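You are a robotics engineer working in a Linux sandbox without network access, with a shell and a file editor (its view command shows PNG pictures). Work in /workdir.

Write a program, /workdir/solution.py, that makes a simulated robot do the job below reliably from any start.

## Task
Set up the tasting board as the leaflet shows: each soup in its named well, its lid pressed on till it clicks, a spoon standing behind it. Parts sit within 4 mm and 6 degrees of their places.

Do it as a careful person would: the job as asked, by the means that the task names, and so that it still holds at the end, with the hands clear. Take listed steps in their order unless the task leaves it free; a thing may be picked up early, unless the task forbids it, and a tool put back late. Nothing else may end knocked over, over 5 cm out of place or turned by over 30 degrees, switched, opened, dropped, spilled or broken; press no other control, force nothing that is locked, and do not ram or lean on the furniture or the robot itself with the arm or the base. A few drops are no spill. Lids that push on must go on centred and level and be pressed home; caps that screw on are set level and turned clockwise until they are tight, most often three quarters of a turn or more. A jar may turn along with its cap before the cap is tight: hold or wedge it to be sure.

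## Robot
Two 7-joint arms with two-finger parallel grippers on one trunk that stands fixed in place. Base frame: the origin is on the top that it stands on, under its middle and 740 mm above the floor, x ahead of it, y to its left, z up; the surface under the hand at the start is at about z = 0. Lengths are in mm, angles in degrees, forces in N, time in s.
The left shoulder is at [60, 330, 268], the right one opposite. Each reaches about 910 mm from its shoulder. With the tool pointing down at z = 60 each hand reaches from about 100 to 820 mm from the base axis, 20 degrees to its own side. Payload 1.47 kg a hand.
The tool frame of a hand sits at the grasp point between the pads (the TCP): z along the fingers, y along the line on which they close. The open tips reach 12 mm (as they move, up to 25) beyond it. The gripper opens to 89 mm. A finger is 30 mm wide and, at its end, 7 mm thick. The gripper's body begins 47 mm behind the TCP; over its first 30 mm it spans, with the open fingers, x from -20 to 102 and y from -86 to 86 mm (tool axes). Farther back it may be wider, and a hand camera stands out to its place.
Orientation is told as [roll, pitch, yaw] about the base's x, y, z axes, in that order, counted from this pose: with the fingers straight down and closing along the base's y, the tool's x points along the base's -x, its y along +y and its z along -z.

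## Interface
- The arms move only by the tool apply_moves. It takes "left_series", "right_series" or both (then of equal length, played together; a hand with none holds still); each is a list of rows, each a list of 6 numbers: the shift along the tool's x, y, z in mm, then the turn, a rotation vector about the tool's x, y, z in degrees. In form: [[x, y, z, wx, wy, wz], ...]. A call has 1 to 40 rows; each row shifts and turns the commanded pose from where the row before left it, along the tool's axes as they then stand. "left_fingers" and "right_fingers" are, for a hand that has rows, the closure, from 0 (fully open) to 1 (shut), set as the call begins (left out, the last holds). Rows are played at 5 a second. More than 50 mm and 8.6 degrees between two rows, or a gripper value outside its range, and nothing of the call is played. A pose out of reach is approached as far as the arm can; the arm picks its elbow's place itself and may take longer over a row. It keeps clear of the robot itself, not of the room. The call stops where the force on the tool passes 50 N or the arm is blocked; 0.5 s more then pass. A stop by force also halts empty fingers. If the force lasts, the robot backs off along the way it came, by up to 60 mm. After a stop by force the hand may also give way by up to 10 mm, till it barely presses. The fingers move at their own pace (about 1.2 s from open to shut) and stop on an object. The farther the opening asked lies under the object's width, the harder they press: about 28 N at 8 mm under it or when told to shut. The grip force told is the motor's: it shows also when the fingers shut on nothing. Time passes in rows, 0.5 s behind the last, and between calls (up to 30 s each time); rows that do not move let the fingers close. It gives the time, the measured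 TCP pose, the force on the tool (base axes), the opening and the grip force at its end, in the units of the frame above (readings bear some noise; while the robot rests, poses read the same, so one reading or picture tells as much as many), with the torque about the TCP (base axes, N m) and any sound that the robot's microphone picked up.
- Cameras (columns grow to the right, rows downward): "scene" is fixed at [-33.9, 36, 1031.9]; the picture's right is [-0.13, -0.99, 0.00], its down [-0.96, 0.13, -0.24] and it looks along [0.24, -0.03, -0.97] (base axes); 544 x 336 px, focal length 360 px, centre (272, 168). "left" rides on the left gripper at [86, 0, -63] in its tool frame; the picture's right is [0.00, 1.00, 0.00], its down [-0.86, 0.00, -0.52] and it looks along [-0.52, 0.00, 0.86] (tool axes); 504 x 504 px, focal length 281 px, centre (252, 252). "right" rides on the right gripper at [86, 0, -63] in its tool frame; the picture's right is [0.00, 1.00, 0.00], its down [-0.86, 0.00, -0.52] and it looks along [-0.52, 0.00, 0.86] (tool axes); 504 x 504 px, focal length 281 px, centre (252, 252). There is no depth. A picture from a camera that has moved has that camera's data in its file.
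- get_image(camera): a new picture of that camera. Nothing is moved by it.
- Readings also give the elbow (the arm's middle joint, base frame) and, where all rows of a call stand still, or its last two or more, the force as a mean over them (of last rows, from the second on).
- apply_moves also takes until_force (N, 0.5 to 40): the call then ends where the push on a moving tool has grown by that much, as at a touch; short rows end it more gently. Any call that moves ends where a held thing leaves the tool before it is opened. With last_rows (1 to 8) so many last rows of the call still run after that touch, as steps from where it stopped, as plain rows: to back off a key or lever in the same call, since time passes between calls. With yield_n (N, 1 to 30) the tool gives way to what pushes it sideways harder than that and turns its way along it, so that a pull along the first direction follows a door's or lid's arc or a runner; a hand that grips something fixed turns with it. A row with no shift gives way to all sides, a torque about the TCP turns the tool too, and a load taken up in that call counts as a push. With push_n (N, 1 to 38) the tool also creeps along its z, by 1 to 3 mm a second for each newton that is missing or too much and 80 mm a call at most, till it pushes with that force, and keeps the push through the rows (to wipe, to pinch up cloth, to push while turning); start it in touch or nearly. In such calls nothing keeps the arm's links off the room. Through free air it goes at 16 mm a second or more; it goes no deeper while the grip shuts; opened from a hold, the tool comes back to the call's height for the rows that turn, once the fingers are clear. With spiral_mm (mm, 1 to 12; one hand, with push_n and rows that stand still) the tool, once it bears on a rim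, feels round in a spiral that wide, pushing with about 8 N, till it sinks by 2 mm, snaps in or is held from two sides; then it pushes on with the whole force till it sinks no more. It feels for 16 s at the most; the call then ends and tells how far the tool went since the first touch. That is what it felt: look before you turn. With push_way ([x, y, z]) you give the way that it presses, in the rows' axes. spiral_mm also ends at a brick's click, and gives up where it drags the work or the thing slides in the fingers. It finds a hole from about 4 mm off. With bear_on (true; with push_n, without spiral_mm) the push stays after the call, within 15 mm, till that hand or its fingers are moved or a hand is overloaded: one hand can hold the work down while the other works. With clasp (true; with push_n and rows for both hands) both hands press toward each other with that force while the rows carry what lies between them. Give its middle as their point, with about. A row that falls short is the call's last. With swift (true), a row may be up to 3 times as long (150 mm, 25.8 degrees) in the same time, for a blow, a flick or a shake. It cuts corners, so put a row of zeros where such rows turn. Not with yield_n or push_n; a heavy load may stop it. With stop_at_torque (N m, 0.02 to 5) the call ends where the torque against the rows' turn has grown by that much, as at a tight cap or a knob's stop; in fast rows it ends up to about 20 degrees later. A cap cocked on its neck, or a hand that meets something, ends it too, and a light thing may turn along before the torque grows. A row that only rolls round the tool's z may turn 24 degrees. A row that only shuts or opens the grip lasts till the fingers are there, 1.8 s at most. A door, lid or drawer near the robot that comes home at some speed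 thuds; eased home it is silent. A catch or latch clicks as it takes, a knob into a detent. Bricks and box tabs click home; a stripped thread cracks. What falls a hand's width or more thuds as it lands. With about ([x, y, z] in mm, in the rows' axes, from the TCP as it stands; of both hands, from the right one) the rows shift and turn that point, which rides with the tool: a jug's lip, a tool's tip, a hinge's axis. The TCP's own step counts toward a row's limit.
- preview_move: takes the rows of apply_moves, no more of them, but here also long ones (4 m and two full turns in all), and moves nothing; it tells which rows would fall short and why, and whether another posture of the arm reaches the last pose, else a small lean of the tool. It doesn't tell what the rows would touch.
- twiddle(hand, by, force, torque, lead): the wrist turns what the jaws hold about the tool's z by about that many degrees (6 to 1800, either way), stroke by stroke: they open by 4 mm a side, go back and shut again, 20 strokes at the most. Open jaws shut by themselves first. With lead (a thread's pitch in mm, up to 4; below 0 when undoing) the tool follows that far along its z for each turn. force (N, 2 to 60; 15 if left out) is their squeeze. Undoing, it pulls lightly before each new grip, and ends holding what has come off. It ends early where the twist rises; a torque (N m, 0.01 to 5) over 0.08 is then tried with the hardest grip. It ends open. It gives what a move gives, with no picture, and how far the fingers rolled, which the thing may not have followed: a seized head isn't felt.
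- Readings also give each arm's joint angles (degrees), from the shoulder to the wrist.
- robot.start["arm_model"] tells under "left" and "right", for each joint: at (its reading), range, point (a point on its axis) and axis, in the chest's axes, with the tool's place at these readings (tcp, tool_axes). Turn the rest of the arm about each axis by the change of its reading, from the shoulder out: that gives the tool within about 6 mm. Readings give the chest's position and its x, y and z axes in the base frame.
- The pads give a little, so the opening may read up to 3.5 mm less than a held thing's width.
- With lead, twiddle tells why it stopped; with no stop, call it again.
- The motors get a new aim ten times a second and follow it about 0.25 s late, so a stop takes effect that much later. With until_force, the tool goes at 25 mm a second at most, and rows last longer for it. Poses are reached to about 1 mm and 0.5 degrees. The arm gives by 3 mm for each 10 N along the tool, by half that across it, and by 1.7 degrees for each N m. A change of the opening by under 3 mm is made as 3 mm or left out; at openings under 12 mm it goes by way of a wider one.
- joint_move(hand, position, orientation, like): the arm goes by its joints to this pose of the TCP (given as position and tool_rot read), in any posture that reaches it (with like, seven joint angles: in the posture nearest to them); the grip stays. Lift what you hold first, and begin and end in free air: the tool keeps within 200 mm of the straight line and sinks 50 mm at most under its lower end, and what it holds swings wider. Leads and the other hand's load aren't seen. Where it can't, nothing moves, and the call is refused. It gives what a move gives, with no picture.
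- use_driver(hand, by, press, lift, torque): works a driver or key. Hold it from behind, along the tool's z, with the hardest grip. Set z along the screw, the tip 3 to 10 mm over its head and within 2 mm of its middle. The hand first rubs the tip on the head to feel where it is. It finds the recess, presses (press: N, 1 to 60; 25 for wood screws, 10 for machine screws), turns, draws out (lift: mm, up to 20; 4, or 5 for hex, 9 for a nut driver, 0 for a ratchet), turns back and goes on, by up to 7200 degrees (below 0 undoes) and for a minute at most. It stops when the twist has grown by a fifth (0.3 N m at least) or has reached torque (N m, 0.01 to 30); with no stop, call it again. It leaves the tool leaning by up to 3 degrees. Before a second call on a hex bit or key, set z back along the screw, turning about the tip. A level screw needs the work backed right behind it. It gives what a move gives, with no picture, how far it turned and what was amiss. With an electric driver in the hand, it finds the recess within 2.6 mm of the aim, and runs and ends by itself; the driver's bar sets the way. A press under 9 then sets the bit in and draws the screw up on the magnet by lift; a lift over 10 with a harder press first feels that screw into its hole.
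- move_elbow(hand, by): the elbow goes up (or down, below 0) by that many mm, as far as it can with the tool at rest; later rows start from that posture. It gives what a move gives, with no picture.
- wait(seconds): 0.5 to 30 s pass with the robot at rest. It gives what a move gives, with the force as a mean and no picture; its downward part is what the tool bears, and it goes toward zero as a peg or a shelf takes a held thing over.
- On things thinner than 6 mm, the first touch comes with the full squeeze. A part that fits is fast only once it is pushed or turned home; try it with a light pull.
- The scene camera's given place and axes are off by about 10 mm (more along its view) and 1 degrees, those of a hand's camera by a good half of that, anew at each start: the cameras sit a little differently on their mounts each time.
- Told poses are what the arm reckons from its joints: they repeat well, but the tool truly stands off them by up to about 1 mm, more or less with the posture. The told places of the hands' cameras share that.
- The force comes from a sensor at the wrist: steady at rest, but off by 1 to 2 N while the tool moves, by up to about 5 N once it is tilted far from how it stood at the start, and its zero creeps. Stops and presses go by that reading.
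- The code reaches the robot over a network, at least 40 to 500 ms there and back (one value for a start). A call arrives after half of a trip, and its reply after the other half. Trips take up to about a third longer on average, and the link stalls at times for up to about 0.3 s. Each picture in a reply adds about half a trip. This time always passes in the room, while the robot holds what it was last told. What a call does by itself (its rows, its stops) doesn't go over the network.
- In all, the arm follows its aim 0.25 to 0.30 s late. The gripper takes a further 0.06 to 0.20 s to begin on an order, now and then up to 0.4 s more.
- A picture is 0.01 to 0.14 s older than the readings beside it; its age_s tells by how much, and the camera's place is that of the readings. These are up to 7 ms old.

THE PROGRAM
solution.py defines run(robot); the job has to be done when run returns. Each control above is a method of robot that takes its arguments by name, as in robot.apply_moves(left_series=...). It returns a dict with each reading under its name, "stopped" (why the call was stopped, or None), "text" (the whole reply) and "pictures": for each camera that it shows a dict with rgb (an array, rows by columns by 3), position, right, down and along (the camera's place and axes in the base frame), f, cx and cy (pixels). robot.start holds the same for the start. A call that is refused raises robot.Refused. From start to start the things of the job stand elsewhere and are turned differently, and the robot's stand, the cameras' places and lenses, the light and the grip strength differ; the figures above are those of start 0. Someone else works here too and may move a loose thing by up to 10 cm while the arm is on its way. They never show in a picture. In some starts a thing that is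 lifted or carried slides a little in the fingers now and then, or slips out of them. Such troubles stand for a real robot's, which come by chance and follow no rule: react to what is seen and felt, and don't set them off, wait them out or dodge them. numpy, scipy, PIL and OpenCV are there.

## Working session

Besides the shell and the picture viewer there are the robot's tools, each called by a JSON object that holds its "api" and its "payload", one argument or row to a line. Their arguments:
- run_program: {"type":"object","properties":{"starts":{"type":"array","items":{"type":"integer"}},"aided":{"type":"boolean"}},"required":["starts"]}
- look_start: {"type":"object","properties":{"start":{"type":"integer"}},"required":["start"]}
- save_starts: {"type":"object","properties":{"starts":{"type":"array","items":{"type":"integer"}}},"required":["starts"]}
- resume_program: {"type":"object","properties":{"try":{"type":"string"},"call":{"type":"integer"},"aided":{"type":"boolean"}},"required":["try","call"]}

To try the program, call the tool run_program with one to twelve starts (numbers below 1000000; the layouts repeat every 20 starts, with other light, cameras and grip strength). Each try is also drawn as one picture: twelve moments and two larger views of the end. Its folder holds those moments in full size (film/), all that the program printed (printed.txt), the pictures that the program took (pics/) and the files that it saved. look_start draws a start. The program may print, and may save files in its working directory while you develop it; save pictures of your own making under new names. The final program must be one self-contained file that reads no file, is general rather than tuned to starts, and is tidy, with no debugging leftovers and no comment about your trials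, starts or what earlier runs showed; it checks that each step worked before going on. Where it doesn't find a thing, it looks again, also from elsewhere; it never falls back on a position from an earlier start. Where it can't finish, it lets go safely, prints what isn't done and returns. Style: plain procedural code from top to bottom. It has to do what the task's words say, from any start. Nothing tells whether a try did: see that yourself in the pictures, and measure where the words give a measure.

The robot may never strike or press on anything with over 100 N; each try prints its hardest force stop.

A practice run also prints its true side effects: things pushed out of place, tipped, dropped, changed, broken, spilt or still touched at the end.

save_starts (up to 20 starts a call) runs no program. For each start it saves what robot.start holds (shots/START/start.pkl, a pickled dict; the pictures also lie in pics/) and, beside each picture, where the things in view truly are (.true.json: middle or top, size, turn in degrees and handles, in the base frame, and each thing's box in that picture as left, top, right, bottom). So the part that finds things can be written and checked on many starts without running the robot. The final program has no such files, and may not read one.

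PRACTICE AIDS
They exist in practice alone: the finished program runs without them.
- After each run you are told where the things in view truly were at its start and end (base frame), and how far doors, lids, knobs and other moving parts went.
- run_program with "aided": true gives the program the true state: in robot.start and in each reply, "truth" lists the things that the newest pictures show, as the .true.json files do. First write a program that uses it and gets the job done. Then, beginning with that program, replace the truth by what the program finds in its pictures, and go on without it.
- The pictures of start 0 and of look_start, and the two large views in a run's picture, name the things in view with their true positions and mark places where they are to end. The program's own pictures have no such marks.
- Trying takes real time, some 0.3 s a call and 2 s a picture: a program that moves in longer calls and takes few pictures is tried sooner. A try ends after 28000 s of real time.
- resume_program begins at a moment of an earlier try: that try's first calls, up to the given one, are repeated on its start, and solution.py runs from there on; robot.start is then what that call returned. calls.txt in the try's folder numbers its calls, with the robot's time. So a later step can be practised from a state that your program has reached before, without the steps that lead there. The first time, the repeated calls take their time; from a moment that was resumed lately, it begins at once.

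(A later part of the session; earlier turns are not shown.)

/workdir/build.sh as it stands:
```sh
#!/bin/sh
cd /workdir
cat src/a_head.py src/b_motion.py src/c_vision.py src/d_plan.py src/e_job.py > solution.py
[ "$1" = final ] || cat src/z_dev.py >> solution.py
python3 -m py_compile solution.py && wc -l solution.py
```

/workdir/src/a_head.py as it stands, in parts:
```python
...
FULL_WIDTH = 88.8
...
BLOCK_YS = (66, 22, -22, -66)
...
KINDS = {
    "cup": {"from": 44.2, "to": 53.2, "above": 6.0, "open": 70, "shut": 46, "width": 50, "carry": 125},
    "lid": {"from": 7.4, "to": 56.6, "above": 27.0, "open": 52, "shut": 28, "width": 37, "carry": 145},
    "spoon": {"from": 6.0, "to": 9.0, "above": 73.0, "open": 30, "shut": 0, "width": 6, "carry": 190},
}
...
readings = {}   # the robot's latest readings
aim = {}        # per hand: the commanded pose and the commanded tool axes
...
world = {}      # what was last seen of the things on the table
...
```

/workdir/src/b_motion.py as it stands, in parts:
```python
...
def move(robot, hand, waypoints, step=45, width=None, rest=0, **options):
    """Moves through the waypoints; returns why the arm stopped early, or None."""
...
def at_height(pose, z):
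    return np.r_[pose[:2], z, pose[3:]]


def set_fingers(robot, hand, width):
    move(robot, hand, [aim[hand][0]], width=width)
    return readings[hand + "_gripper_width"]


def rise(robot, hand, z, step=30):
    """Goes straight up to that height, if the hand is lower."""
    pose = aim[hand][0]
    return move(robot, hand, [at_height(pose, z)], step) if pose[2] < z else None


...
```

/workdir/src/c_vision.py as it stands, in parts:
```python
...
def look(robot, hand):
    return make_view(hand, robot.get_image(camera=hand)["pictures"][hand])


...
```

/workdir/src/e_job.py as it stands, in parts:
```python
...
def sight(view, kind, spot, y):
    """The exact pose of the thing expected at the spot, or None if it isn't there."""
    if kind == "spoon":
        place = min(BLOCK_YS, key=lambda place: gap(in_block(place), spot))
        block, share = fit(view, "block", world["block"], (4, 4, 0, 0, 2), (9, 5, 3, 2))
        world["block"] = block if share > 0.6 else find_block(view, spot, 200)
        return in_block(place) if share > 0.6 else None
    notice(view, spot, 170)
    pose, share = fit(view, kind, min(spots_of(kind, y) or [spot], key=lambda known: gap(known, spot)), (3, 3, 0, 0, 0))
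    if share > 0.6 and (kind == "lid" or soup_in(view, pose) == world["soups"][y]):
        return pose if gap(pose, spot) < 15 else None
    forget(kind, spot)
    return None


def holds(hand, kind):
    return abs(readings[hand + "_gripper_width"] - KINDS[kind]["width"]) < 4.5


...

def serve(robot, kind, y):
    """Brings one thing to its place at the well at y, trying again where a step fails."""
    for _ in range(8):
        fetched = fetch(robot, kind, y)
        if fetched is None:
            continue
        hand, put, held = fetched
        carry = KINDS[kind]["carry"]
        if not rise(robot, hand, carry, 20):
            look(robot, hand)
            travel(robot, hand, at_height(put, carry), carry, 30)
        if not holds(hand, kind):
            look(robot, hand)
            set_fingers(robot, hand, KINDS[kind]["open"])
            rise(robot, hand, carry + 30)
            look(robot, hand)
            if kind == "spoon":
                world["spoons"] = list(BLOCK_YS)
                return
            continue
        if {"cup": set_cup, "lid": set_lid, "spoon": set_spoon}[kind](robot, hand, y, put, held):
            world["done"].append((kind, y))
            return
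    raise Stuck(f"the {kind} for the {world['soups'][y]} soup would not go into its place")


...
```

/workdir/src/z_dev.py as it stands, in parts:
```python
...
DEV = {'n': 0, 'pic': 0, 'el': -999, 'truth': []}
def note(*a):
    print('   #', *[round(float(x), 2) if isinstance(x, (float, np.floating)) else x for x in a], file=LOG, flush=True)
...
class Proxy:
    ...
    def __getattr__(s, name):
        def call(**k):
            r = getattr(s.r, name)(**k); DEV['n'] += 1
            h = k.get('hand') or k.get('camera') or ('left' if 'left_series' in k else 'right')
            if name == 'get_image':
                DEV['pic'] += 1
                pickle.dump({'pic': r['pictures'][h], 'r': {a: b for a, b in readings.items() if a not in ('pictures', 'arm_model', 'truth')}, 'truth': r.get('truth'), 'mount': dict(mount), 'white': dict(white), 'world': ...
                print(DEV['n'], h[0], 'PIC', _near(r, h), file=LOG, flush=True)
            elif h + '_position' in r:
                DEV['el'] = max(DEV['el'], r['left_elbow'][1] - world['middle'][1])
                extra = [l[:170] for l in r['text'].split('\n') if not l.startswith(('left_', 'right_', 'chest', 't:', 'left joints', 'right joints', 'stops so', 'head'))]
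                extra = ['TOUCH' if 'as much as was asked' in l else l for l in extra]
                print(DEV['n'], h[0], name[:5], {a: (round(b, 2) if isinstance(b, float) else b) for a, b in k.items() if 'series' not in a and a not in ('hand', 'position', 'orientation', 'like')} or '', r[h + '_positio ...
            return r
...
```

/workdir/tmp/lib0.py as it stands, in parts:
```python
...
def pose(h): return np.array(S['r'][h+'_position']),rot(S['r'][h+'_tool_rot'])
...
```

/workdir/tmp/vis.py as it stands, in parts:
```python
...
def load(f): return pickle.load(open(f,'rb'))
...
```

View /workdir/runs/011_start4/film.png

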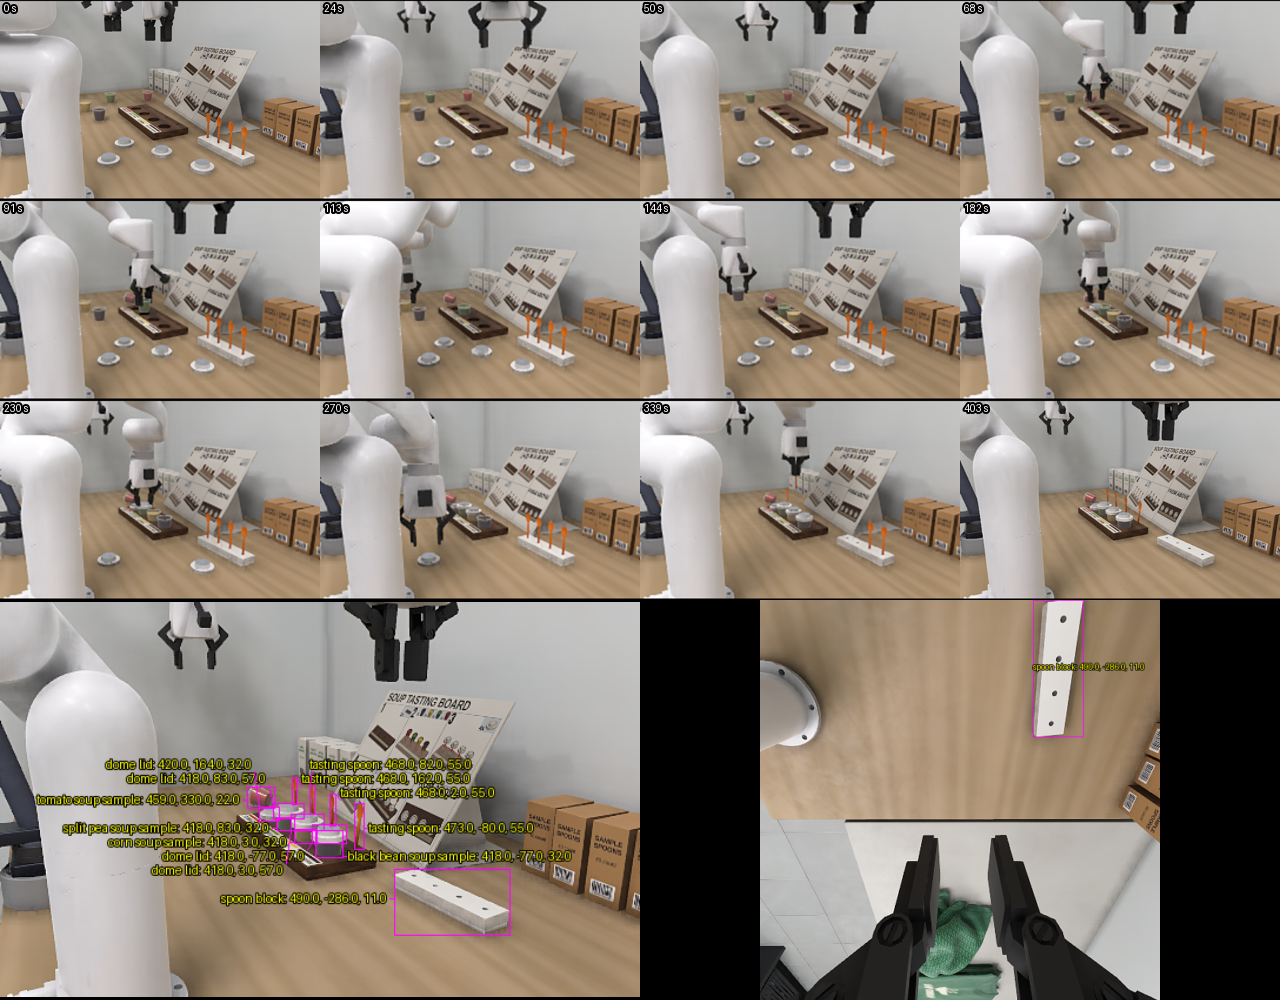

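```bash
cd /workdir && python3 - <<'EOF'
import pickle,glob
for f in sorted(glob.glob('runs/011_start4/[lr]*.pkl'),key=lambda f:f[-7:]):
    d=pickle.load(open(f,'rb'))
    for t in d['truth']:
        if 'tomato' in t['name'] and 39<int(f[-7:-4])<70: print(f[-8:],t)
EOF
awk '/== serve lid 40/{p=1} /== serve lid -40/{p=0} p' runs/011_start4/log.txt | cut -c1-230
```

```text
l040.pkl {'name': 'tomato soup sample', 'centre': [552.0, 342.0, 98.0], 'size': [51.0, 51.0, 45.0], 'yaw': 120.0, 'tilt': 0, 'foot_top_z': [75.0, 121.0]}
l042.pkl {'name': 'tomato soup sample', 'centre': [442.0, 317.0, 22.0], 'size': [51.0, 51.0, 45.0], 'yaw': -135.0, 'tilt': 81, 'foot_top_z': [-13.0, 56.0]}
l047.pkl {'name': 'tomato soup sample', 'centre': [459.0, 330.0, 22.0], 'size': [51.0, 51.0, 45.0], 'yaw': -122.0, 'tilt': 81, 'foot_top_z': [-14.0, 57.0]}
l049.pkl {'name': 'tomato soup sample', 'centre': [459.0, 330.0, 22.0], 'size': [51.0, 51.0, 45.0], 'yaw': -122.0, 'tilt': 81, 'foot_top_z': [-14.0, 57.0]}
l051.pkl {'name': 'tomato soup sample', 'centre': [459.0, 330.0, 22.0], 'size': [51.0, 51.0, 45.0], 'yaw': -122.0, 'tilt': 81, 'foot_top_z': [-14.0, 57.0]}
l056.pkl {'name': 'tomato soup sample', 'centre': [459.0, 330.0, 22.0], 'size': [51.0, 51.0, 45.0], 'yaw': -122.0, 'tilt': 81, 'foot_top_z': [-14.0, 57.0]}
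l058.pkl {'name': 'tomato soup sample', 'centre': [459.0, 330.0, 22.0], 'size': [51.0, 51.0, 45.0], 'yaw': -122.0, 'tilt': 81, 'foot_top_z': [-14.0, 57.0]}
l063.pkl {'name': 'tomato soup sample', 'centre': [459.0, 330.0, 22.0], 'size': [51.0, 51.0, 45.0], 'yaw': -122.0, 'tilt': 81, 'foot_top_z': [-14.0, 57.0]}
r067.pkl {'name': 'tomato soup sample', 'centre': [459.0, 330.0, 22.0], 'size': [51.0, 51.0, 45.0], 'yaw': -122.0, 'tilt': 81, 'foot_top_z': [-14.0, 57.0]}
r069.pkl {'name': 'tomato soup sample', 'centre': [459.0, 330.0, 22.0], 'size': [51.0, 51.0, 45.0], 'yaw': -122.0, 'tilt': 81, 'foot_top_z': [-14.0, 57.0]}
== serve lid 40
== fetch lid 40
   # choose_grip lid -> ('right', array([ 269. , -109.7,    7.4,    0. ,    0. ]), array([ 269. , -109.7,   34.4,    0. ,  -90. ]), array([418.1,  82.9,  83.6,   0. , -90. ])) cpu 0.09
129 r apply {'right_fingers': 0.41} [268.7, -110.6, 89.7] [-0.2, -0.1, -90.0] F [-0.3, -0.5, 0.2] w 51.5 q [21, -20, 28, 160, 15, 38, -54] t 204.4 
130 r PIC lid d[-0.7, 0.6, -80.7] z[0.0, 18.0] yaw-156.0 tilt0
   # sight lid 40 -> [ 267.1 -110.4    7.4    0.     0. ] cpu 0.04
131 r apply  [267.4, -110.8, 69.8] [-0.1, 0.0, -90.0] F [-0.2, -0.1, 0.4] w 51.5 q [21, -16, 29, 162, 14, 33, -54] t 206.3 
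132 r PIC lid d[0.6, 0.8, -60.8] z[0.0, 18.0] yaw-156.0 tilt0
   # sight lid 40 -> [ 266.8 -110.3    7.4    0.     0. ] cpu 0.04
133 r apply {'until_force': 4} [266.4, -110.1, 58.3] [-0.1, 0.0, -90.0] F [0.2, 0.0, 0.0] w 51.5 q [20, -14, 29, 162, 13, 30, -53] t 207.8 
134 r apply {'until_force': 4} [266.6, -109.6, 35.0] [-0.1, 0.0, -90.0] F [0.1, 0.0, 0.4] w 51.5 q [18, -7, 31, 163, 10, 24, -50] t 209.8 
135 r apply {'right_fingers': 0.68} [266.9, -109.9, 35.1] [-0.1, 0.0, -90.0] F [-0.3, -0.2, 0.4] w 36.7 q [18, -7, 31, 163, 10, 24, -50] t 211.2 
136 r apply  [266.8, -110.4, 145.6] [-0.1, 0.0, -90.0] F [-0.1, -0.2, 0.0] w 36.7 q [23, -29, 24, 157, 15, 52, -55] t 213.5 
137 r PIC lid d[0.2, -0.6, -25.6] z[111.0, 129.0] yaw-156.0 tilt0
138 r apply  [418.2, 83.5, 145.2] [-0.1, 0.0, -90.0] F [-0.1, -0.2, -0.1] w 36.7 q [23, 22, 29, 106, -12, 56, -32] t 216.7 
== set_lid right 40
139 r PIC split d[-0.2, -0.5, -113.2] z[9.0, 54.0] yaw-45.0 tilt0 | lid d[0.8, -0.5, -26.2] z[110.0, 128.0] yaw-156.0 tilt0
   # cup [-0.8  0.3  0.   0.   0. ] 0.58
140 r apply  [416.8, 84.5, 107.5] [-0.1, -0.1, -90.0] F [0.1, -0.3, 0.3] w 36.7 q [24, 25, 28, 108, -15, 51, -31] t 218.5 
141 r apply {'until_force': 3} [417.5, 83.8, 94.9] [-0.1, 0.0, -90.0] F [-0.3, -0.3, 0.1] w 36.7 q [25, 26, 27, 108, -16, 49, -30] t 219.9 
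142 r apply {'until_force': 3} [418.0, 84.2, 84.4] [-0.1, 0.0, -90.0] F [-0.2, 0.0, 0.8] w 36.7 q [25, 28, 27, 108, -16, 48, -30] t 221.6 ['TOUCH']
   # seat [0.8 0.3 0.2 0.  0. ]
143 r apply {'right_fingers': 0.49} [417.9, 84.2, 84.3] [-0.1, 0.0, -90.0] F [-0.3, 0.0, 0.2] w 45.6 q [25, 28, 27, 108, -16, 48, -30] t 222.6 
144 r apply  [416.7, 83.5, 108.8] [-0.1, 0.0, -90.0] F [0.2, -0.2, 0.1] w 45.6 q [24, 25, 28, 108, -14, 51, -31] t 223.4 
145 r apply  [416.6, 83.9, 116.4] [-0.1, 0.1, -90.0] F [-0.1, -0.1, 0.1] w 45.6 q [24, 24, 28, 108, -14, 52, -31] t 224.3 
146 r PIC split d[1.4, -0.9, -84.4] z[9.0, 54.0] yaw-45.0 tilt0 | lid d[1.4, -0.9, -58.4] z[49.0, 67.0] yaw-155.0 tilt0
   # lid [-0.4 -0.6  3.4  0.   0. ] 0.96
147 r apply  [417.5, 83.9, 98.0] [-0.1, 0.0, -90.0] F [-0.2, 0.0, 0.3] w 45.6 q [24, 26, 27, 108, -15, 50, -30] t 225.9 
148 r apply {'until_force': 4} [417.5, 83.7, 81.4] [-0.1, 0.0, -90.0] F [-0.2, -0.1, 1.0] w 45.6 q [25, 28, 27, 109, -16, 47, -30] t 227.8 ['TOUCH']
149 r apply {'push_n': 12} [418.5, 84.4, 79.3] [0.0, 0.3, -90.0] F [-1.0, -2.0, 10.3] w 46.4 q [25, 28, 27, 109, -16, 47, -30] t 230.3 ['heard: snap']
150 r apply  [416.9, 83.3, 94.7] [-0.1, -0.1, -90.0] F [-0.2, 0.0, 0.0] w 45.2 q [25, 26, 27, 108, -16, 49, -30] t 231.4 ['stopped in row 3 (right hand): the held thing left the tool; the commanded pose is now the measured one']
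151 r PIC split d[1.1, -0.3, -62.7] z[9.0, 54.0] yaw-45.0 tilt0 | lid d[1.1, -0.3, -37.7] z[48.0, 66.0] yaw-155.0 tilt0
```

```bash
cd /workdir && cat > tmp/lg.sh <<'EOF'
#!/bin/sh
# lg.sh run from to : compact log excerpt
awk -v a="$2" -v b="$3" 'index($0,a){p=1} index($0,b)&&p&&!index($0,a){exit} p' $1/log.txt | sed 's/np.float64//g; s/ q \[[^]]*\]//; s/ apply//; s/array//g; s/  */ /g; s/; the commanded pose is now the measured one//; s/_fingers//' | cut -c1-${4:-200}
EOF
chmod +x tmp/lg.sh; tmp/lg.sh runs/011_start4 "serve spoon -40" "mount"; grep -n "seat\|hole\|snap" runs/011_start4/log.txt | tail -22 | cut -c1-150
```

```text
== serve spoon -40
== fetch spoon -40
 # choose_grip spoon -> ('right', ([ 492. , -307.7, 6. , 0. , 4.6]), ([ 492. , -307.7, 79. , 0. , -85.4]), ([468.4, 3. , 82. , 0. , -89.8])) cpu 0.11
234 r {'right': 0.66} [492.4, -307.6, 135.2] [-0.3, 0.0, -85.3] F [-0.3, 0.1, 0.1] w 30.0 t 351.6 
235 r PIC spoon d[-0.4, -0.4, -83.2] z[6.0, 97.0] yaw-84.0 tilt0
 # sight spoon -40 -> [ 490.8 -307.4 6. 0. 5.5] cpu 0.01
236 r [490.4, -307.6, 115.1] [-0.2, 0.0, -84.8] F [-0.5, -0.2, 0.4] w 30.0 t 353.4 
237 r PIC spoon d[1.6, -0.4, -63.1] z[6.0, 97.0] yaw-84.0 tilt0
 # sight spoon -40 -> [ 490.9 -307.6 6. 0. 5.4] cpu 0.01
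238 r {'until_force': 4} [490.8, -307.4, 103.6] [-0.2, 0.0, -84.8] F [-0.4, -0.1, 0.1] w 30.0 t 354.9 
239 r {'until_force': 4} [490.6, -307.3, 80.0] [-0.2, 0.0, -84.8] F [-0.2, -0.2, 0.2] w 30.0 t 356.9 
240 r {'right': 1.0} [490.6, -307.3, 80.0] [-0.2, 0.0, -84.8] F [-0.1, -0.1, 0.2] w 5.9 t 358.3 
241 r [491.1, -307.6, 191.0] [-0.2, 0.0, -84.8] F [-0.3, -0.1, -0.1] w 5.9 t 360.6 
242 r PIC spoon d[-0.1, -0.4, -28.0] z[117.0, 208.0] yaw-84.0 tilt1
243 r [468.1, 3.6, 190.4] [0.1, -0.2, -89.6] F [-0.4, -0.2, 0.4] w 5.9 t 364.2 
== set_spoon right -40
244 r [467.4, 4.2, 116.7] [0.1, -0.3, -89.6] F [-0.4, -0.3, 0.3] w 5.9 t 366.0 
245 r PIC spoon d[0.6, -1.2, -27.7] z[43.0, 134.0] yaw-89.0 tilt1
 # hole [-1.6 -0.4 0. 0. 0. ] 1.0
246 r {'until_force': 2.5} [467.3, 2.1, 103.0] [0.1, -0.3, -89.6] F [-0.4, -0.4, 0.3] w 5.9 t 367.6 
247 r {'until_force': 2.5} [467.3, 2.7, 82.8] [0.2, -0.2, -89.6] F [0.0, 0.2, 0.5] w 5.9 t 369.8 ['TOUCH']
 # seat [ 0.5 -0.3 -0.2 -0.2 0.2]
248 r PIC spoon d[-0.3, -0.7, -27.8] z[9.0, 100.0] yaw-89.0 tilt1
249 r {'right': 0.71} [467.3, 2.7, 82.7] [0.2, -0.2, -89.6] F [-0.5, -0.4, 0.2] w 26.1 t 371.2 
250 r [466.7, 3.2, 143.0] [0.2, -0.2, -89.6] F [-0.7, -0.5, 0.1] w 26.1 t 372.8 
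251 r PIC spoon d[1.3, -1.2, -88.0] z[9.0, 100.0] yaw-89.0 tilt0
== serve spoon -120
== fetch spoon -120
 # choose_grip spoon -> ('right', ([ 495.1, -351.4, 6. , 0. , 5.4]), ([ 495.1, -351.4, 79. , 0. , -84.6]), ([468.7, -77. , 82. , 0. , -89.8])) cpu 0.06
252 r {'right': 0.66} [494.5, -351.5, 133.3] [-0.3, 0.2, -84.7] F [-0.5, -0.1, 0.2] w 30.0 t 376.7 
253 r PIC spoon d[1.5, 0.5, -81.3] z[6.0, 97.0] yaw-84.0 tilt0
 # sight spoon -120 -> [ 495.1 -351.1 6. 0. 5.4] cpu 0.01
254 r [494.1, -351.5, 113.2] [-0.2, 0.2, -84.7] F [-0.4, -0.3, 0.1] w 30.0 t 378.5 
255 r PIC spoon d[1.9, 0.5, -61.2] z[6.0, 97.0] yaw-84.0 tilt0
 # sight spoon -120 -> [ 495.4 -351.1 6. 0. 5.4] cpu 0.01
256 r {'until_force': 4} [494.7, -350.9, 101.7] [-0.3, 0.2, -84.7] F [-0.4, -0.5, 0.2] w 30.0 t 379.9 
257 r {'until_force': 4} [495.6, -350.8, 78.5] [-0.2, 0.2, -84.7] F [-0.5, 0.0, -0.1] w 30.0 t 382.0 
258 r {'right': 1.0} [495.6, -350.8, 78.3] [-0.2, 0.2, -84.7] F [-0.5, -0.2, 0.2] w 5.9 t 383.6 
259 r [495.7, -351.2, 189.6] [-0.2, 0.2, -84.7] F [-0.5, -0.4, 0.0] w 5.9 t 385.9 
260 r PIC spoon d[0.3, -0.8, -26.6] z[117.0, 209.0] yaw-84.0 tilt1
261 r [469.4, -76.0, 189.9] [-0.3, 0.1, -89.8] F [-0.3, -0.3, 0.0] w 5.9 t 389.4 
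== set_spoon right -120
262 r [469.1, -76.7, 114.7] [-0.4, 0.1, -89.8] F [-0.5, -0.1, 0.2] w 5.9 t 391.2 
263 r PIC spoon d[-0.1, -1.3, -26.7] z[42.0, 134.0] yaw-90.0 tilt1
 # hole [-1.9 -0.5 0. 0. 0. ] 1.0
264 r {'until_force': 2.5} [466.4, -76.0, 101.3] [-0.3, 0.1, -89.8] F [-0.3, -0.3, 0.3] w 5.9 t 392.9 
265 r {'until_force': 2.5} [467.0, -76.5, 81.2] [-0.2, 0.1, -89.8] F [0.8, -0.2, 0.8] w 5.9 t 395.0 ['TOUCH']
 # seat [ 0.2 0.4 -0.3 0.1 -0. ]
266 r PIC spoon d[0.0, -0.5, -26.2] z[9.0, 100.0] yaw-90.0 tilt1
267 r {'right': 0.71} [467.1, -76.5, 81.1] [-0.2, 0.1, -89.8] F [-0.4, -0.4, 0.2] w 26.1 t 396.4 
268 r [467.5, -76.9, 141.4] [-0.2, 0.2, -89.8] F [-0.4, -0.1, 0.1] w 26.1 t 398.1 
269 r PIC spoon d[5.5, -3.1, -86.4] z[9.0, 101.0] yaw-90.0 tilt7
270 l joint [349.8, 442.8, 329.9] [0.2, 0.0, 89.9] F [-0.1, -0.2, 0.1] w 64.0 t 399.2 
271 r [467.0, -77.1, 260.2] [-0.2, 0.1, -89.8] F [-0.4, -0.3, 0.1] w 26.1 t 401.0 
272 r joint [349.2, -358.4, 330.1] [0.2, 0.4, -89.9] F [-0.2, -0.3, 0.2] w 26.1 t 402.6 
56:   # seat [ 0.2 -0.5 -6.3 -0.2  0. ]
80:   # seat [-0.4  0.4 -0.1 -0.2  0. ]
106:   # seat [ 0.5 -0.3  1.3  0.   0. ]
132:   # seat [-0.1  0.6 -0.3 -0.2  0.1]
159:   # seat [ 0.  -0.1 -7.   0.  -0.3]
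195:   # seat [0.8 0.3 0.2 0.  0. ]
203:149 r apply {'push_n': 12} [418.5, 84.4, 79.3] [0.0, 0.3, -90.0] F [-1.0, -2.0, 10.3] w 46.4 q [25, 28, 27, 109, -16, 47, -30] t 230.3 ['heard: sn
227:   # seat [ 0.2  0.2  0.3  0.2 -0.1]
235:172 r apply {'push_n': 12} [418.3, 3.4, 79.2] [0.2, 0.0, -89.9] F [-1.0, -0.7, 8.1] w 45.6 q [17, 18, 26, 123, -12, 41, -38] t 262.4 ['heard: snap
259:   # seat [ 0.5  0.1  0.2 -0.1 -0.1]
267:195 r apply {'push_n': 12} [418.7, -76.8, 79.3] [0.2, 0.2, -105.0] F [-1.2, -0.5, 7.9] w 46.0 q [13, 9, 22, 135, -5, 37, -36] t 294.8 ['heard: sna
288:   # hole [-0.9 -0.4  0.   0.   0. ] 1.0
291:   # seat [ 0.5  0.4  0.1 -0.1  0.2]
314:   # hole [-1.2 -0.4  0.   0.   0. ] 1.0
317:   # seat [ 0.   0.1  0.3  0.1 -0.2]
340:   # hole [-1.6 -0.4  0.   0.   0. ] 1.0
343:   # seat [ 0.5 -0.3 -0.2 -0.2  0.2]
366:   # hole [-1.9 -0.5  0.   0.   0. ] 1.0
369:   # seat [ 0.2  0.4 -0.3  0.1 -0. ]
```

```bash
cd /workdir && python3 - <<'EOF'
s=open('src/e_job.py').read()
s=s.replace('''    return abs(readings[hand + "_gripper_width"] - KINDS[kind]["width"]) < 4.5''','''    return KINDS[kind]["shut"] + 2 < readings[hand + "_gripper_width"] < KINDS[kind]["width"] + 4''')
s=s.replace('''            if kind == "spoon":
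                world["spoons"] = list(BLOCK_YS)
                return
            continue
''','''            rise(robot, hand, 220)
            set_fingers(robot, hand, FULL_WIDTH)
            look(robot, hand)
            note("DROP", kind, [(t["name"], t["centre"], t["tilt"], t["yaw"]) for t in DEV["truth"] if t["tilt"] > 8])
            if kind == "spoon":
                return
            continue
''')
s=s.replace('''        serve(robot, kind, y)
''','''        try:
            if kind != "lid" or ("cup", y) in world["done"]:
                serve(robot, kind, y)
        except Stuck as why:
            note("STUCK", why)
''')
s=s.replace('''        if not rise(robot, hand, carry, 20):
''','''        if not move(robot, hand, [at_height(aim[hand][0], carry)], 20):
''')
open('src/e_job.py','w').write(s)
s=open('src/b_motion.py').read()
s=s.replace('''    pose = aim[hand][0]
    return move(robot, hand, [at_height(pose, z)], step) if pose[2] < z else None
''','''    top = at_height(aim[hand][0], z)
    for _ in range(3):
        if aim[hand][0][2] < z - 0.5:
            move(robot, hand, [top], step)
''')
open('src/b_motion.py','w').write(s)
s=open('src/z_dev.py').read()
s=s.replace("DEV['pic'] += 1","DEV['pic'] += 1; DEV['truth'] = r.get('truth') or []")
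open('src/z_dev.py','w').write(s)
EOF
./build.sh
```

```text
807 solution.py
```

{"api": "run_program", "payload": {
  "starts": [0,1,2,3,5,6,7,8],
  "aided": true
}}

```text
start 0: the program ran to its end; ended at 412 s after 241 calls; force stops 0; side effects: none; picture: runs/012_start0/film.png
truly, at the start (base frame, mm): tomato soup sample middle [446.0, 288.0, 23.0], turned 51.0 degrees; split pea soup sample middle [230.0, 331.0, 23.0], turned 7.0 degrees; corn soup sample middle [131.0, 73.0, 23.0], turned -131.0 degrees; black bean soup sample middle [147.0, 239.0, 23.0], turned 91.0 degrees; tasting spoon middle [403.0, -268.0, 52.0], turned -96.0 degrees; tasting spoon middle [398.0, -312.0, 52.0], turned -96.0 degrees; tasting spoon middle [394.0, -356.0, 52.0], turned -96.0 degrees; tasting spoon middle [389.0, -399.0, 52.0], turned -96.0 degrees; dome lid middle [164.0, -241.0, 9.0], turned 83.0 degrees; dome lid middle [213.0, -355.0, 9.0], turned 88.0 degrees; dome lid middle [263.0, -228.0, 9.0], turned 61.0 degrees; dome lid middle [299.0, -376.0, 9.0], turned 91.0 degrees; leaflet middle [553.0, 10.0, 133.0], turned -96.0 degrees; spoon block middle [396.0, -334.0, 11.0], turned -96.0 degrees; tasting board middle [319.0, -8.0, 12.0], turned -90.0 degrees; spoon carton middle [633.0, -308.0, 58.0], turned -88.0 degrees
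truly, at the end (base frame, mm): tomato soup sample middle [318.0, 113.0, 32.0], turned 51.0 degrees; split pea soup sample middle [318.0, 33.0, 32.0], turned 7.0 degrees; corn soup sample middle [318.0, -47.0, 32.0], turned 154.0 degrees; black bean soup sample middle [147.0, 239.0, 23.0], turned 91.0 degrees; tasting spoon middle [368.0, 112.0, 55.0], turned -90.0 degrees; tasting spoon middle [368.0, 32.0, 55.0], turned -90.0 degrees; tasting spoon middle [373.0, -45.0, 54.0], turned -90.0 degrees; tasting spoon middle [368.0, -128.0, 55.0], turned -90.0 degrees; dome lid middle [164.0, -241.0, 9.0], turned 83.0 degrees; dome lid middle [318.0, 33.0, 57.0], turned 146.0 degrees; dome lid middle [318.0, 113.0, 57.0], turned 17.0 degrees; dome lid middle [318.0, -47.0, 57.0], turned 151.0 degrees; spoon block middle [396.0, -334.0, 11.0], turned -96.0 degrees; spoon carton middle [627.0, -428.0, 58.0], turned -89.0 degrees; napkin carton middle [627.0, 412.0, 58.0], turned -92.0 degrees; napkin carton middle [627.0, 352.0, 58.0], turned -88.0 degrees
elbow 391 done 10

start 1: the program ran to its end; ended at 537 s after 293 calls; force stops 0; side effects: none; picture: runs/012_start1/film.png
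truly, at the start (base frame, mm): tomato soup sample middle [275.0, 66.0, 23.0], turned -79.0 degrees; split pea soup sample middle [253.0, 165.0, 23.0], turned 76.0 degrees; corn soup sample middle [534.0, 266.0, 23.0], turned -172.0 degrees; black bean soup sample middle [389.0, 441.0, 23.0], turned 91.0 degrees; tasting spoon middle [483.0, -247.0, 52.0], turned -89.0 degrees; tasting spoon middle [484.0, -291.0, 52.0], turned -89.0 degrees; tasting spoon middle [485.0, -335.0, 52.0], turned -89.0 degrees; tasting spoon middle [485.0, -379.0, 52.0], turned -89.0 degrees; dome lid middle [191.0, -149.0, 9.0], turned 54.0 degrees; dome lid middle [242.0, -271.0, 9.0], turned 144.0 degrees; dome lid middle [359.0, -233.0, 9.0], turned -65.0 degrees; dome lid middle [387.0, -367.0, 9.0], turned 106.0 degrees; spoon block middle [484.0, -313.0, 11.0], turned -89.0 degrees; leaflet middle [637.0, -26.0, 133.0], turned -91.0 degrees; tasting board middle [419.0, -8.0, 12.0], turned -90.0 degrees; napkin carton middle [733.0, 292.0, 58.0], turned -92.0 degrees
truly, at the end (base frame, mm): tomato soup sample middle [418.0, 113.0, 32.0], turned -78.0 degrees; split pea soup sample middle [419.0, 33.0, 32.0], turned 76.0 degrees; corn soup sample middle [419.0, -48.0, 32.0], turned -173.0 degrees; black bean soup sample middle [418.0, -128.0, 32.0], turned 91.0 degrees; tasting spoon middle [468.0, 112.0, 55.0], turned -90.0 degrees; tasting spoon middle [468.0, -128.0, 55.0], turned -89.0 degrees; dome lid middle [418.0, 113.0, 57.0], turned 54.0 degrees; dome lid middle [419.0, 33.0, 57.0], turned 145.0 degrees; dome lid middle [375.0, -15.0, 32.0], turned 14.0 degrees; dome lid middle [419.0, -48.0, 57.0], turned 155.0 degrees; spoon block middle [484.0, -313.0, 11.0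], turned -89.0 degrees
elbow 401 done 11

start 2: the program ran to its end; ended at 362 s after 236 calls; force stops 0; side effects: none; picture: runs/012_start2/film.png
truly, at the start (base frame, mm): tomato soup sample middle [380.0, 260.0, 23.0], turned 103.0 degrees; split pea soup sample middle [150.0, 219.0, 23.0], turned -96.0 degrees; corn soup sample middle [191.0, 363.0, 23.0], turned -23.0 degrees; black bean soup sample middle [257.0, 242.0, 23.0], turned -71.0 degrees; tasting spoon middle [452.0, -209.0, 52.0], turned -67.0 degrees; tasting spoon middle [469.0, -249.0, 52.0], turned -67.0 degrees; tasting spoon middle [486.0, -290.0, 52.0], turned -67.0 degrees; tasting spoon middle [503.0, -331.0, 52.0], turned -67.0 degrees; dome lid middle [197.0, -110.0, 9.0], turned -84.0 degrees; dome lid middle [262.0, -264.0, 9.0], turned 62.0 degrees; dome lid middle [356.0, -210.0, 9.0], turned 69.0 degrees; dome lid middle [370.0, -342.0, 9.0], turned 62.0 degrees; tasting board middle [369.0, 42.0, 12.0], turned -90.0 degrees; leaflet middle [618.0, 52.0, 133.0], turned -92.0 degrees; spoon block middle [477.0, -270.0, 11.0], turned -67.0 degrees; napkin carton middle [683.0, 342.0, 58.0], turned -92.0 degrees
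truly, at the end (base frame, mm): tomato soup sample middle [369.0, 162.0, 32.0], turned 103.0 degrees; split pea soup sample middle [150.0, 219.0, 23.0], turned -96.0 degrees; corn soup sample middle [368.0, 3.0, 32.0], turned -23.0 degrees; black bean soup sample middle [369.0, -78.0, 32.0], turned -100.0 degrees; tasting spoon middle [418.0, 81.0, 55.0], turned -89.0 degrees; tasting spoon middle [423.0, 7.0, 54.0], turned -90.0 degrees; tasting spoon middle [421.0, -73.0, 54.0], turned -89.0 degrees; dome lid middle [369.0, 162.0, 57.0], turned -83.0 degrees; dome lid middle [368.0, 3.0, 57.0], turned 62.0 degrees; dome lid middle [356.0, -210.0, 9.0], turned 69.0 degrees; dome lid middle [369.0, -78.0, 57.0], turned 63.0 degrees; spoon block middle [477.0, -270.0, 11.0], turned -67.0 degrees; napkin carton middle [677.0, 462.0, 58.0], turned -92.0 degrees; spoon carton middle [677.0, -378.0, 58.0], turned -89.0 degrees; spoon carton middle [677.0, -318.0, 58.0], turned -92.0 degrees; napkin carton middle [677.0, 402.0, 58.0], turned -88.0 degrees
elbow 306 done 10

start 3: the program ran to its end; ended at 435 s after 293 calls; force stops 0; side effects: none; picture: runs/012_start3/film.png
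truly, at the start (base frame, mm): tomato soup sample middle [228.0, 227.0, 23.0], turned -166.0 degrees; split pea soup sample middle [287.0, 447.0, 23.0], turned 64.0 degrees; corn soup sample middle [116.0, 27.0, 23.0], turned -105.0 degrees; black bean soup sample middle [403.0, 298.0, 23.0], turned 107.0 degrees; tasting spoon middle [393.0, -218.0, 52.0], turned -84.0 degrees; tasting spoon middle [397.0, -262.0, 52.0], turned -84.0 degrees; tasting spoon middle [402.0, -305.0, 52.0], turned -84.0 degrees; tasting spoon middle [406.0, -349.0, 52.0], turned -84.0 degrees; dome lid middle [144.0, -143.0, 9.0], turned 76.0 degrees; dome lid middle [109.0, -225.0, 9.0], turned 81.0 degrees; dome lid middle [289.0, -231.0, 9.0], turned 83.0 degrees; dome lid middle [269.0, -349.0, 9.0], turned 65.0 degrees; spoon block middle [399.0, -283.0, 11.0], turned -84.0 degrees; spoon carton middle [633.0, -308.0, 58.0], turned -88.0 degrees; leaflet middle [582.0, -6.0, 133.0], turned -89.0 degrees; spoon carton middle [627.0, -368.0, 58.0], turned -91.0 degrees
truly, at the end (base frame, mm): tomato soup sample middle [228.0, 227.0, 23.0], turned -166.0 degrees; split pea soup sample middle [318.0, 33.0, 32.0], turned 65.0 degrees; corn soup sample middle [319.0, -47.0, 32.0], turned 179.0 degrees; black bean soup sample middle [319.0, -128.0, 32.0], turned 106.0 degrees; tasting spoon middle [370.0, 114.0, 55.0], turned -93.0 degrees; tasting spoon middle [368.0, 37.0, 55.0], turned -92.0 degrees; tasting spoon middle [370.0, -47.0, 55.0], turned -91.0 degrees; tasting spoon middle [370.0, -125.0, 55.0], turned -90.0 degrees; dome lid middle [318.0, 33.0, 57.0], turned 74.0 degrees; dome lid middle [109.0, -225.0, 9.0], turned 81.0 degrees; dome lid middle [319.0, -128.0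, 57.0], turned 68.0 degrees; dome lid middle [319.0, -47.0, 57.0], turned 66.0 degrees; spoon block middle [399.0, -283.0, 11.0], turned -84.0 degrees; napkin carton middle [627.0, 412.0, 58.0], turned -92.0 degrees; napkin carton middle [627.0, 352.0, 58.0], turned -88.0 degrees; spoon carton middle [627.0, -428.0, 58.0], turned -89.0 degrees
elbow 400 done 10

start 5: the program ran to its end; ended at 359 s after 257 calls; force stops 0; side effects: none; picture: runs/012_start5/film.png
truly, at the start (base frame, mm): tomato soup sample middle [269.0, 285.0, 23.0], turned 123.0 degrees; split pea soup sample middle [447.0, 307.0, 23.0], turned 159.0 degrees; corn soup sample middle [422.0, 444.0, 23.0], turned 9.0 degrees; black bean soup sample middle [280.0, 382.0, 23.0], turned -34.0 degrees; tasting spoon middle [428.0, -200.0, 52.0], turned -84.0 degrees; tasting spoon middle [433.0, -244.0, 52.0], turned -84.0 degrees; tasting spoon middle [438.0, -287.0, 52.0], turned -84.0 degrees; tasting spoon middle [442.0, -331.0, 52.0], turned -84.0 degrees; dome lid middle [233.0, -108.0, 9.0], turned 77.0 degrees; dome lid middle [180.0, -285.0, 9.0], turned 76.0 degrees; dome lid middle [342.0, -205.0, 9.0], turned 116.0 degrees; dome lid middle [321.0, -307.0, 9.0], turned 72.0 degrees; spoon block middle [435.0, -265.0, 11.0], turned -84.0 degrees; leaflet middle [611.0, 26.0, 133.0], turned -94.0 degrees; tasting board middle [369.0, 42.0, 12.0], turned -90.0 degrees; spoon carton middle [683.0, -258.0, 58.0], turned -88.0 degrees
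truly, at the end (base frame, mm): tomato soup sample middle [368.0, 163.0, 32.0], turned 124.0 degrees; split pea soup sample middle [369.0, 83.0, 32.0], turned 160.0 degrees; corn soup sample middle [369.0, 2.0, 32.0], turned 7.0 degrees; black bean soup sample middle [368.0, -78.0, 32.0], turned -35.0 degrees; tasting spoon middle [418.0, 162.0, 55.0], turned -89.0 degrees; tasting spoon middle [417.0, 81.0, 55.0], turned -89.0 degrees; tasting spoon middle [418.0, -2.0, 55.0], turned -89.0 degrees; tasting spoon middle [417.0, -78.0, 55.0], turned -89.0 degrees; dome lid middle [369.0, 83.0, 57.0], turned 69.0 degrees; dome lid middle [180.0, -285.0, 9.0], turned 76.0 degrees; dome lid middle [369.0, 2.0, 57.0], turned 56.0 degrees; dome lid middle [368.0, 163.0, 57.0], turned 72.0 degrees; spoon block middle [435.0, -265.0, 11.0], turned -84.0 degrees; napkin carton middle [677.0, 462.0, 58.0], turned -92.0 degrees; spoon carton middle [677.0, -378.0, 58.0], turned -89.0 degrees; spoon carton middle [677.0, -318.0, 58.0], turned -92.0 degrees
elbow 373 done 11

start 6: the program ran to its end; ended at 486 s after 268 calls; force stops 0; side effects: none; picture: runs/012_start6/film.png
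truly, at the start (base frame, mm): tomato soup sample middle [446.0, 307.0, 23.0], turned -106.0 degrees; corn soup sample middle [310.0, 271.0, 23.0], turned 78.0 degrees; black bean soup sample middle [523.0, 197.0, 23.0], turned -88.0 degrees; tasting spoon middle [529.0, -161.0, 52.0], turned -91.0 degrees; tasting spoon middle [529.0, -205.0, 52.0], turned -91.0 degrees; tasting spoon middle [528.0, -249.0, 52.0], turned -91.0 degrees; tasting spoon middle [527.0, -293.0, 52.0], turned -91.0 degrees; dome lid middle [244.0, -130.0, 9.0], turned 73.0 degrees; dome lid middle [188.0, -242.0, 9.0], turned -94.0 degrees; dome lid middle [393.0, -125.0, 9.0], turned 69.0 degrees; dome lid middle [365.0, -217.0, 9.0], turned 65.0 degrees; spoon block middle [528.0, -227.0, 11.0], turned -91.0 degrees; tasting board middle [419.0, 92.0, 12.0], turned -90.0 degrees; leaflet middle [674.0, 87.0, 133.0], turned -93.0 degrees; spoon carton middle [733.0, -208.0, 58.0], turned -88.0 degrees; spoon carton middle [727.0, -268.0, 58.0], turned -92.0 degrees
truly, at the end (base frame, mm): tomato soup sample middle [419.0, 213.0, 32.0], turned -106.0 degrees; split pea soup sample middle [419.0, 133.0, 32.0], turned 126.0 degrees; corn soup sample middle [419.0, 53.0, 32.0], turned 63.0 degrees; black bean soup sample middle [419.0, -27.0, 32.0], turned -134.0 degrees; tasting spoon middle [468.0, 212.0, 55.0], turned -90.0 degrees; tasting spoon middle [466.0, 132.0, 55.0], turned -90.0 degrees; tasting spoon middle [473.0, 53.0, 55.0], turned -90.0 degrees; tasting spoon middle [468.0, -28.0, 55.0], turned -90.0 degrees; dome lid middle [419.0, 213.0, 57.0], turned 71.0 degrees; dome lid middle [419.0, -27.0, 57.0], turned -93.0 degrees; dome lid middle [419.0, 53.0, 57.0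], turned 70.0 degrees; dome lid middle [419.0, 133.0, 57.0], turned 66.0 degrees; spoon block middle [528.0, -227.0, 11.0], turned -91.0 degrees
elbow 361 done 12

start 7: the program ran to its end; ended at 478 s after 269 calls; force stops 0; side effects: none; picture: runs/012_start7/film.png
truly, at the start (base frame, mm): tomato soup sample middle [216.0, 283.0, 23.0], turned -92.0 degrees; split pea soup sample middle [202.0, -17.0, 23.0], turned -46.0 degrees; corn soup sample middle [360.0, 258.0, 23.0], turned -37.0 degrees; black bean soup sample middle [455.0, 291.0, 23.0], turned 171.0 degrees; tasting spoon middle [504.0, -210.0, 52.0], turned -85.0 degrees; tasting spoon middle [508.0, -254.0, 52.0], turned -85.0 degrees; tasting spoon middle [512.0, -297.0, 52.0], turned -85.0 degrees; tasting spoon middle [516.0, -341.0, 52.0], turned -85.0 degrees; dome lid middle [277.0, -171.0, 9.0], turned 71.0 degrees; dome lid middle [284.0, -274.0, 9.0], turned 69.0 degrees; dome lid middle [401.0, -270.0, 9.0], turned 87.0 degrees; dome lid middle [369.0, -376.0, 9.0], turned 159.0 degrees; spoon block middle [510.0, -275.0, 11.0], turned -85.0 degrees; tasting board middle [419.0, -8.0, 12.0], turned -90.0 degrees; leaflet middle [663.0, -24.0, 133.0], turned -92.0 degrees; napkin carton middle [733.0, 292.0, 58.0], turned -92.0 degrees
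truly, at the end (base frame, mm): tomato soup sample middle [418.0, 113.0, 32.0], turned -92.0 degrees; split pea soup sample middle [418.0, 33.0, 32.0], turned -46.0 degrees; corn soup sample middle [418.0, -48.0, 32.0], turned -39.0 degrees; black bean soup sample middle [419.0, -128.0, 32.0], turned 171.0 degrees; tasting spoon middle [468.0, 112.0, 55.0], turned -90.0 degrees; tasting spoon middle [468.0, 32.0, 55.0], turned -90.0 degrees; tasting spoon middle [468.0, -48.0, 55.0], turned -90.0 degrees; tasting spoon middle [467.0, -128.0, 55.0], turned -90.0 degrees; dome lid middle [418.0, -48.0, 57.0], turned 72.0 degrees; dome lid middle [418.0, 113.0, 57.0], turned 70.0 degrees; dome lid middle [419.0, -128.0, 57.0], turned 41.0 degrees; dome lid middle [418.0, 33.0, 57.0], turned 158.0 degrees; spoon block middle [509.0, -275.0, 11.0], turned -85.0 degrees
elbow 382 done 12

start 8: the program ran to its end; ended at 394 s after 231 calls; force stops 0; side effects: none; picture: runs/012_start8/film.png
truly, at the start (base frame, mm): tomato soup sample middle [219.0, 148.0, 23.0], turned -96.0 degrees; split pea soup sample middle [279.0, 486.0, 23.0], turned 144.0 degrees; corn soup sample middle [357.0, 335.0, 23.0], turned -116.0 degrees; black bean soup sample middle [195.0, 238.0, 23.0], turned -28.0 degrees; tasting spoon middle [636.0, -140.0, 52.0], turned -115.0 degrees; tasting spoon middle [618.0, -180.0, 52.0], turned -115.0 degrees; tasting spoon middle [600.0, -220.0, 52.0], turned -115.0 degrees; tasting spoon middle [582.0, -260.0, 52.0], turned -115.0 degrees; dome lid middle [195.0, -90.0, 9.0], turned 74.0 degrees; dome lid middle [196.0, -174.0, 9.0], turned 78.0 degrees; dome lid middle [432.0, -131.0, 9.0], turned 126.0 degrees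; dome lid middle [324.0, -257.0, 9.0], turned 12.0 degrees; leaflet middle [616.0, 133.0, 133.0], turned -89.0 degrees; tasting board middle [419.0, 92.0, 12.0], turned -90.0 degrees; spoon block middle [609.0, -200.0, 11.0], turned -115.0 degrees
truly, at the end (base frame, mm): tomato soup sample middle [418.0, 213.0, 32.0], turned -96.0 degrees; split pea soup sample middle [418.0, 132.0, 32.0], turned 144.0 degrees; corn soup sample middle [418.0, 53.0, 32.0], turned -116.0 degrees; black bean soup sample middle [195.0, 238.0, 23.0], turned -28.0 degrees; dome lid middle [418.0, 132.0, 57.0], turned 76.0 degrees; dome lid middle [418.0, 53.0, 57.0], turned 127.0 degrees; dome lid middle [324.0, -257.0, 9.0], turned 12.0 degrees; spoon block middle [609.0, -200.0, 11.0], turned -115.0 degrees
elbow 306 done 10
```

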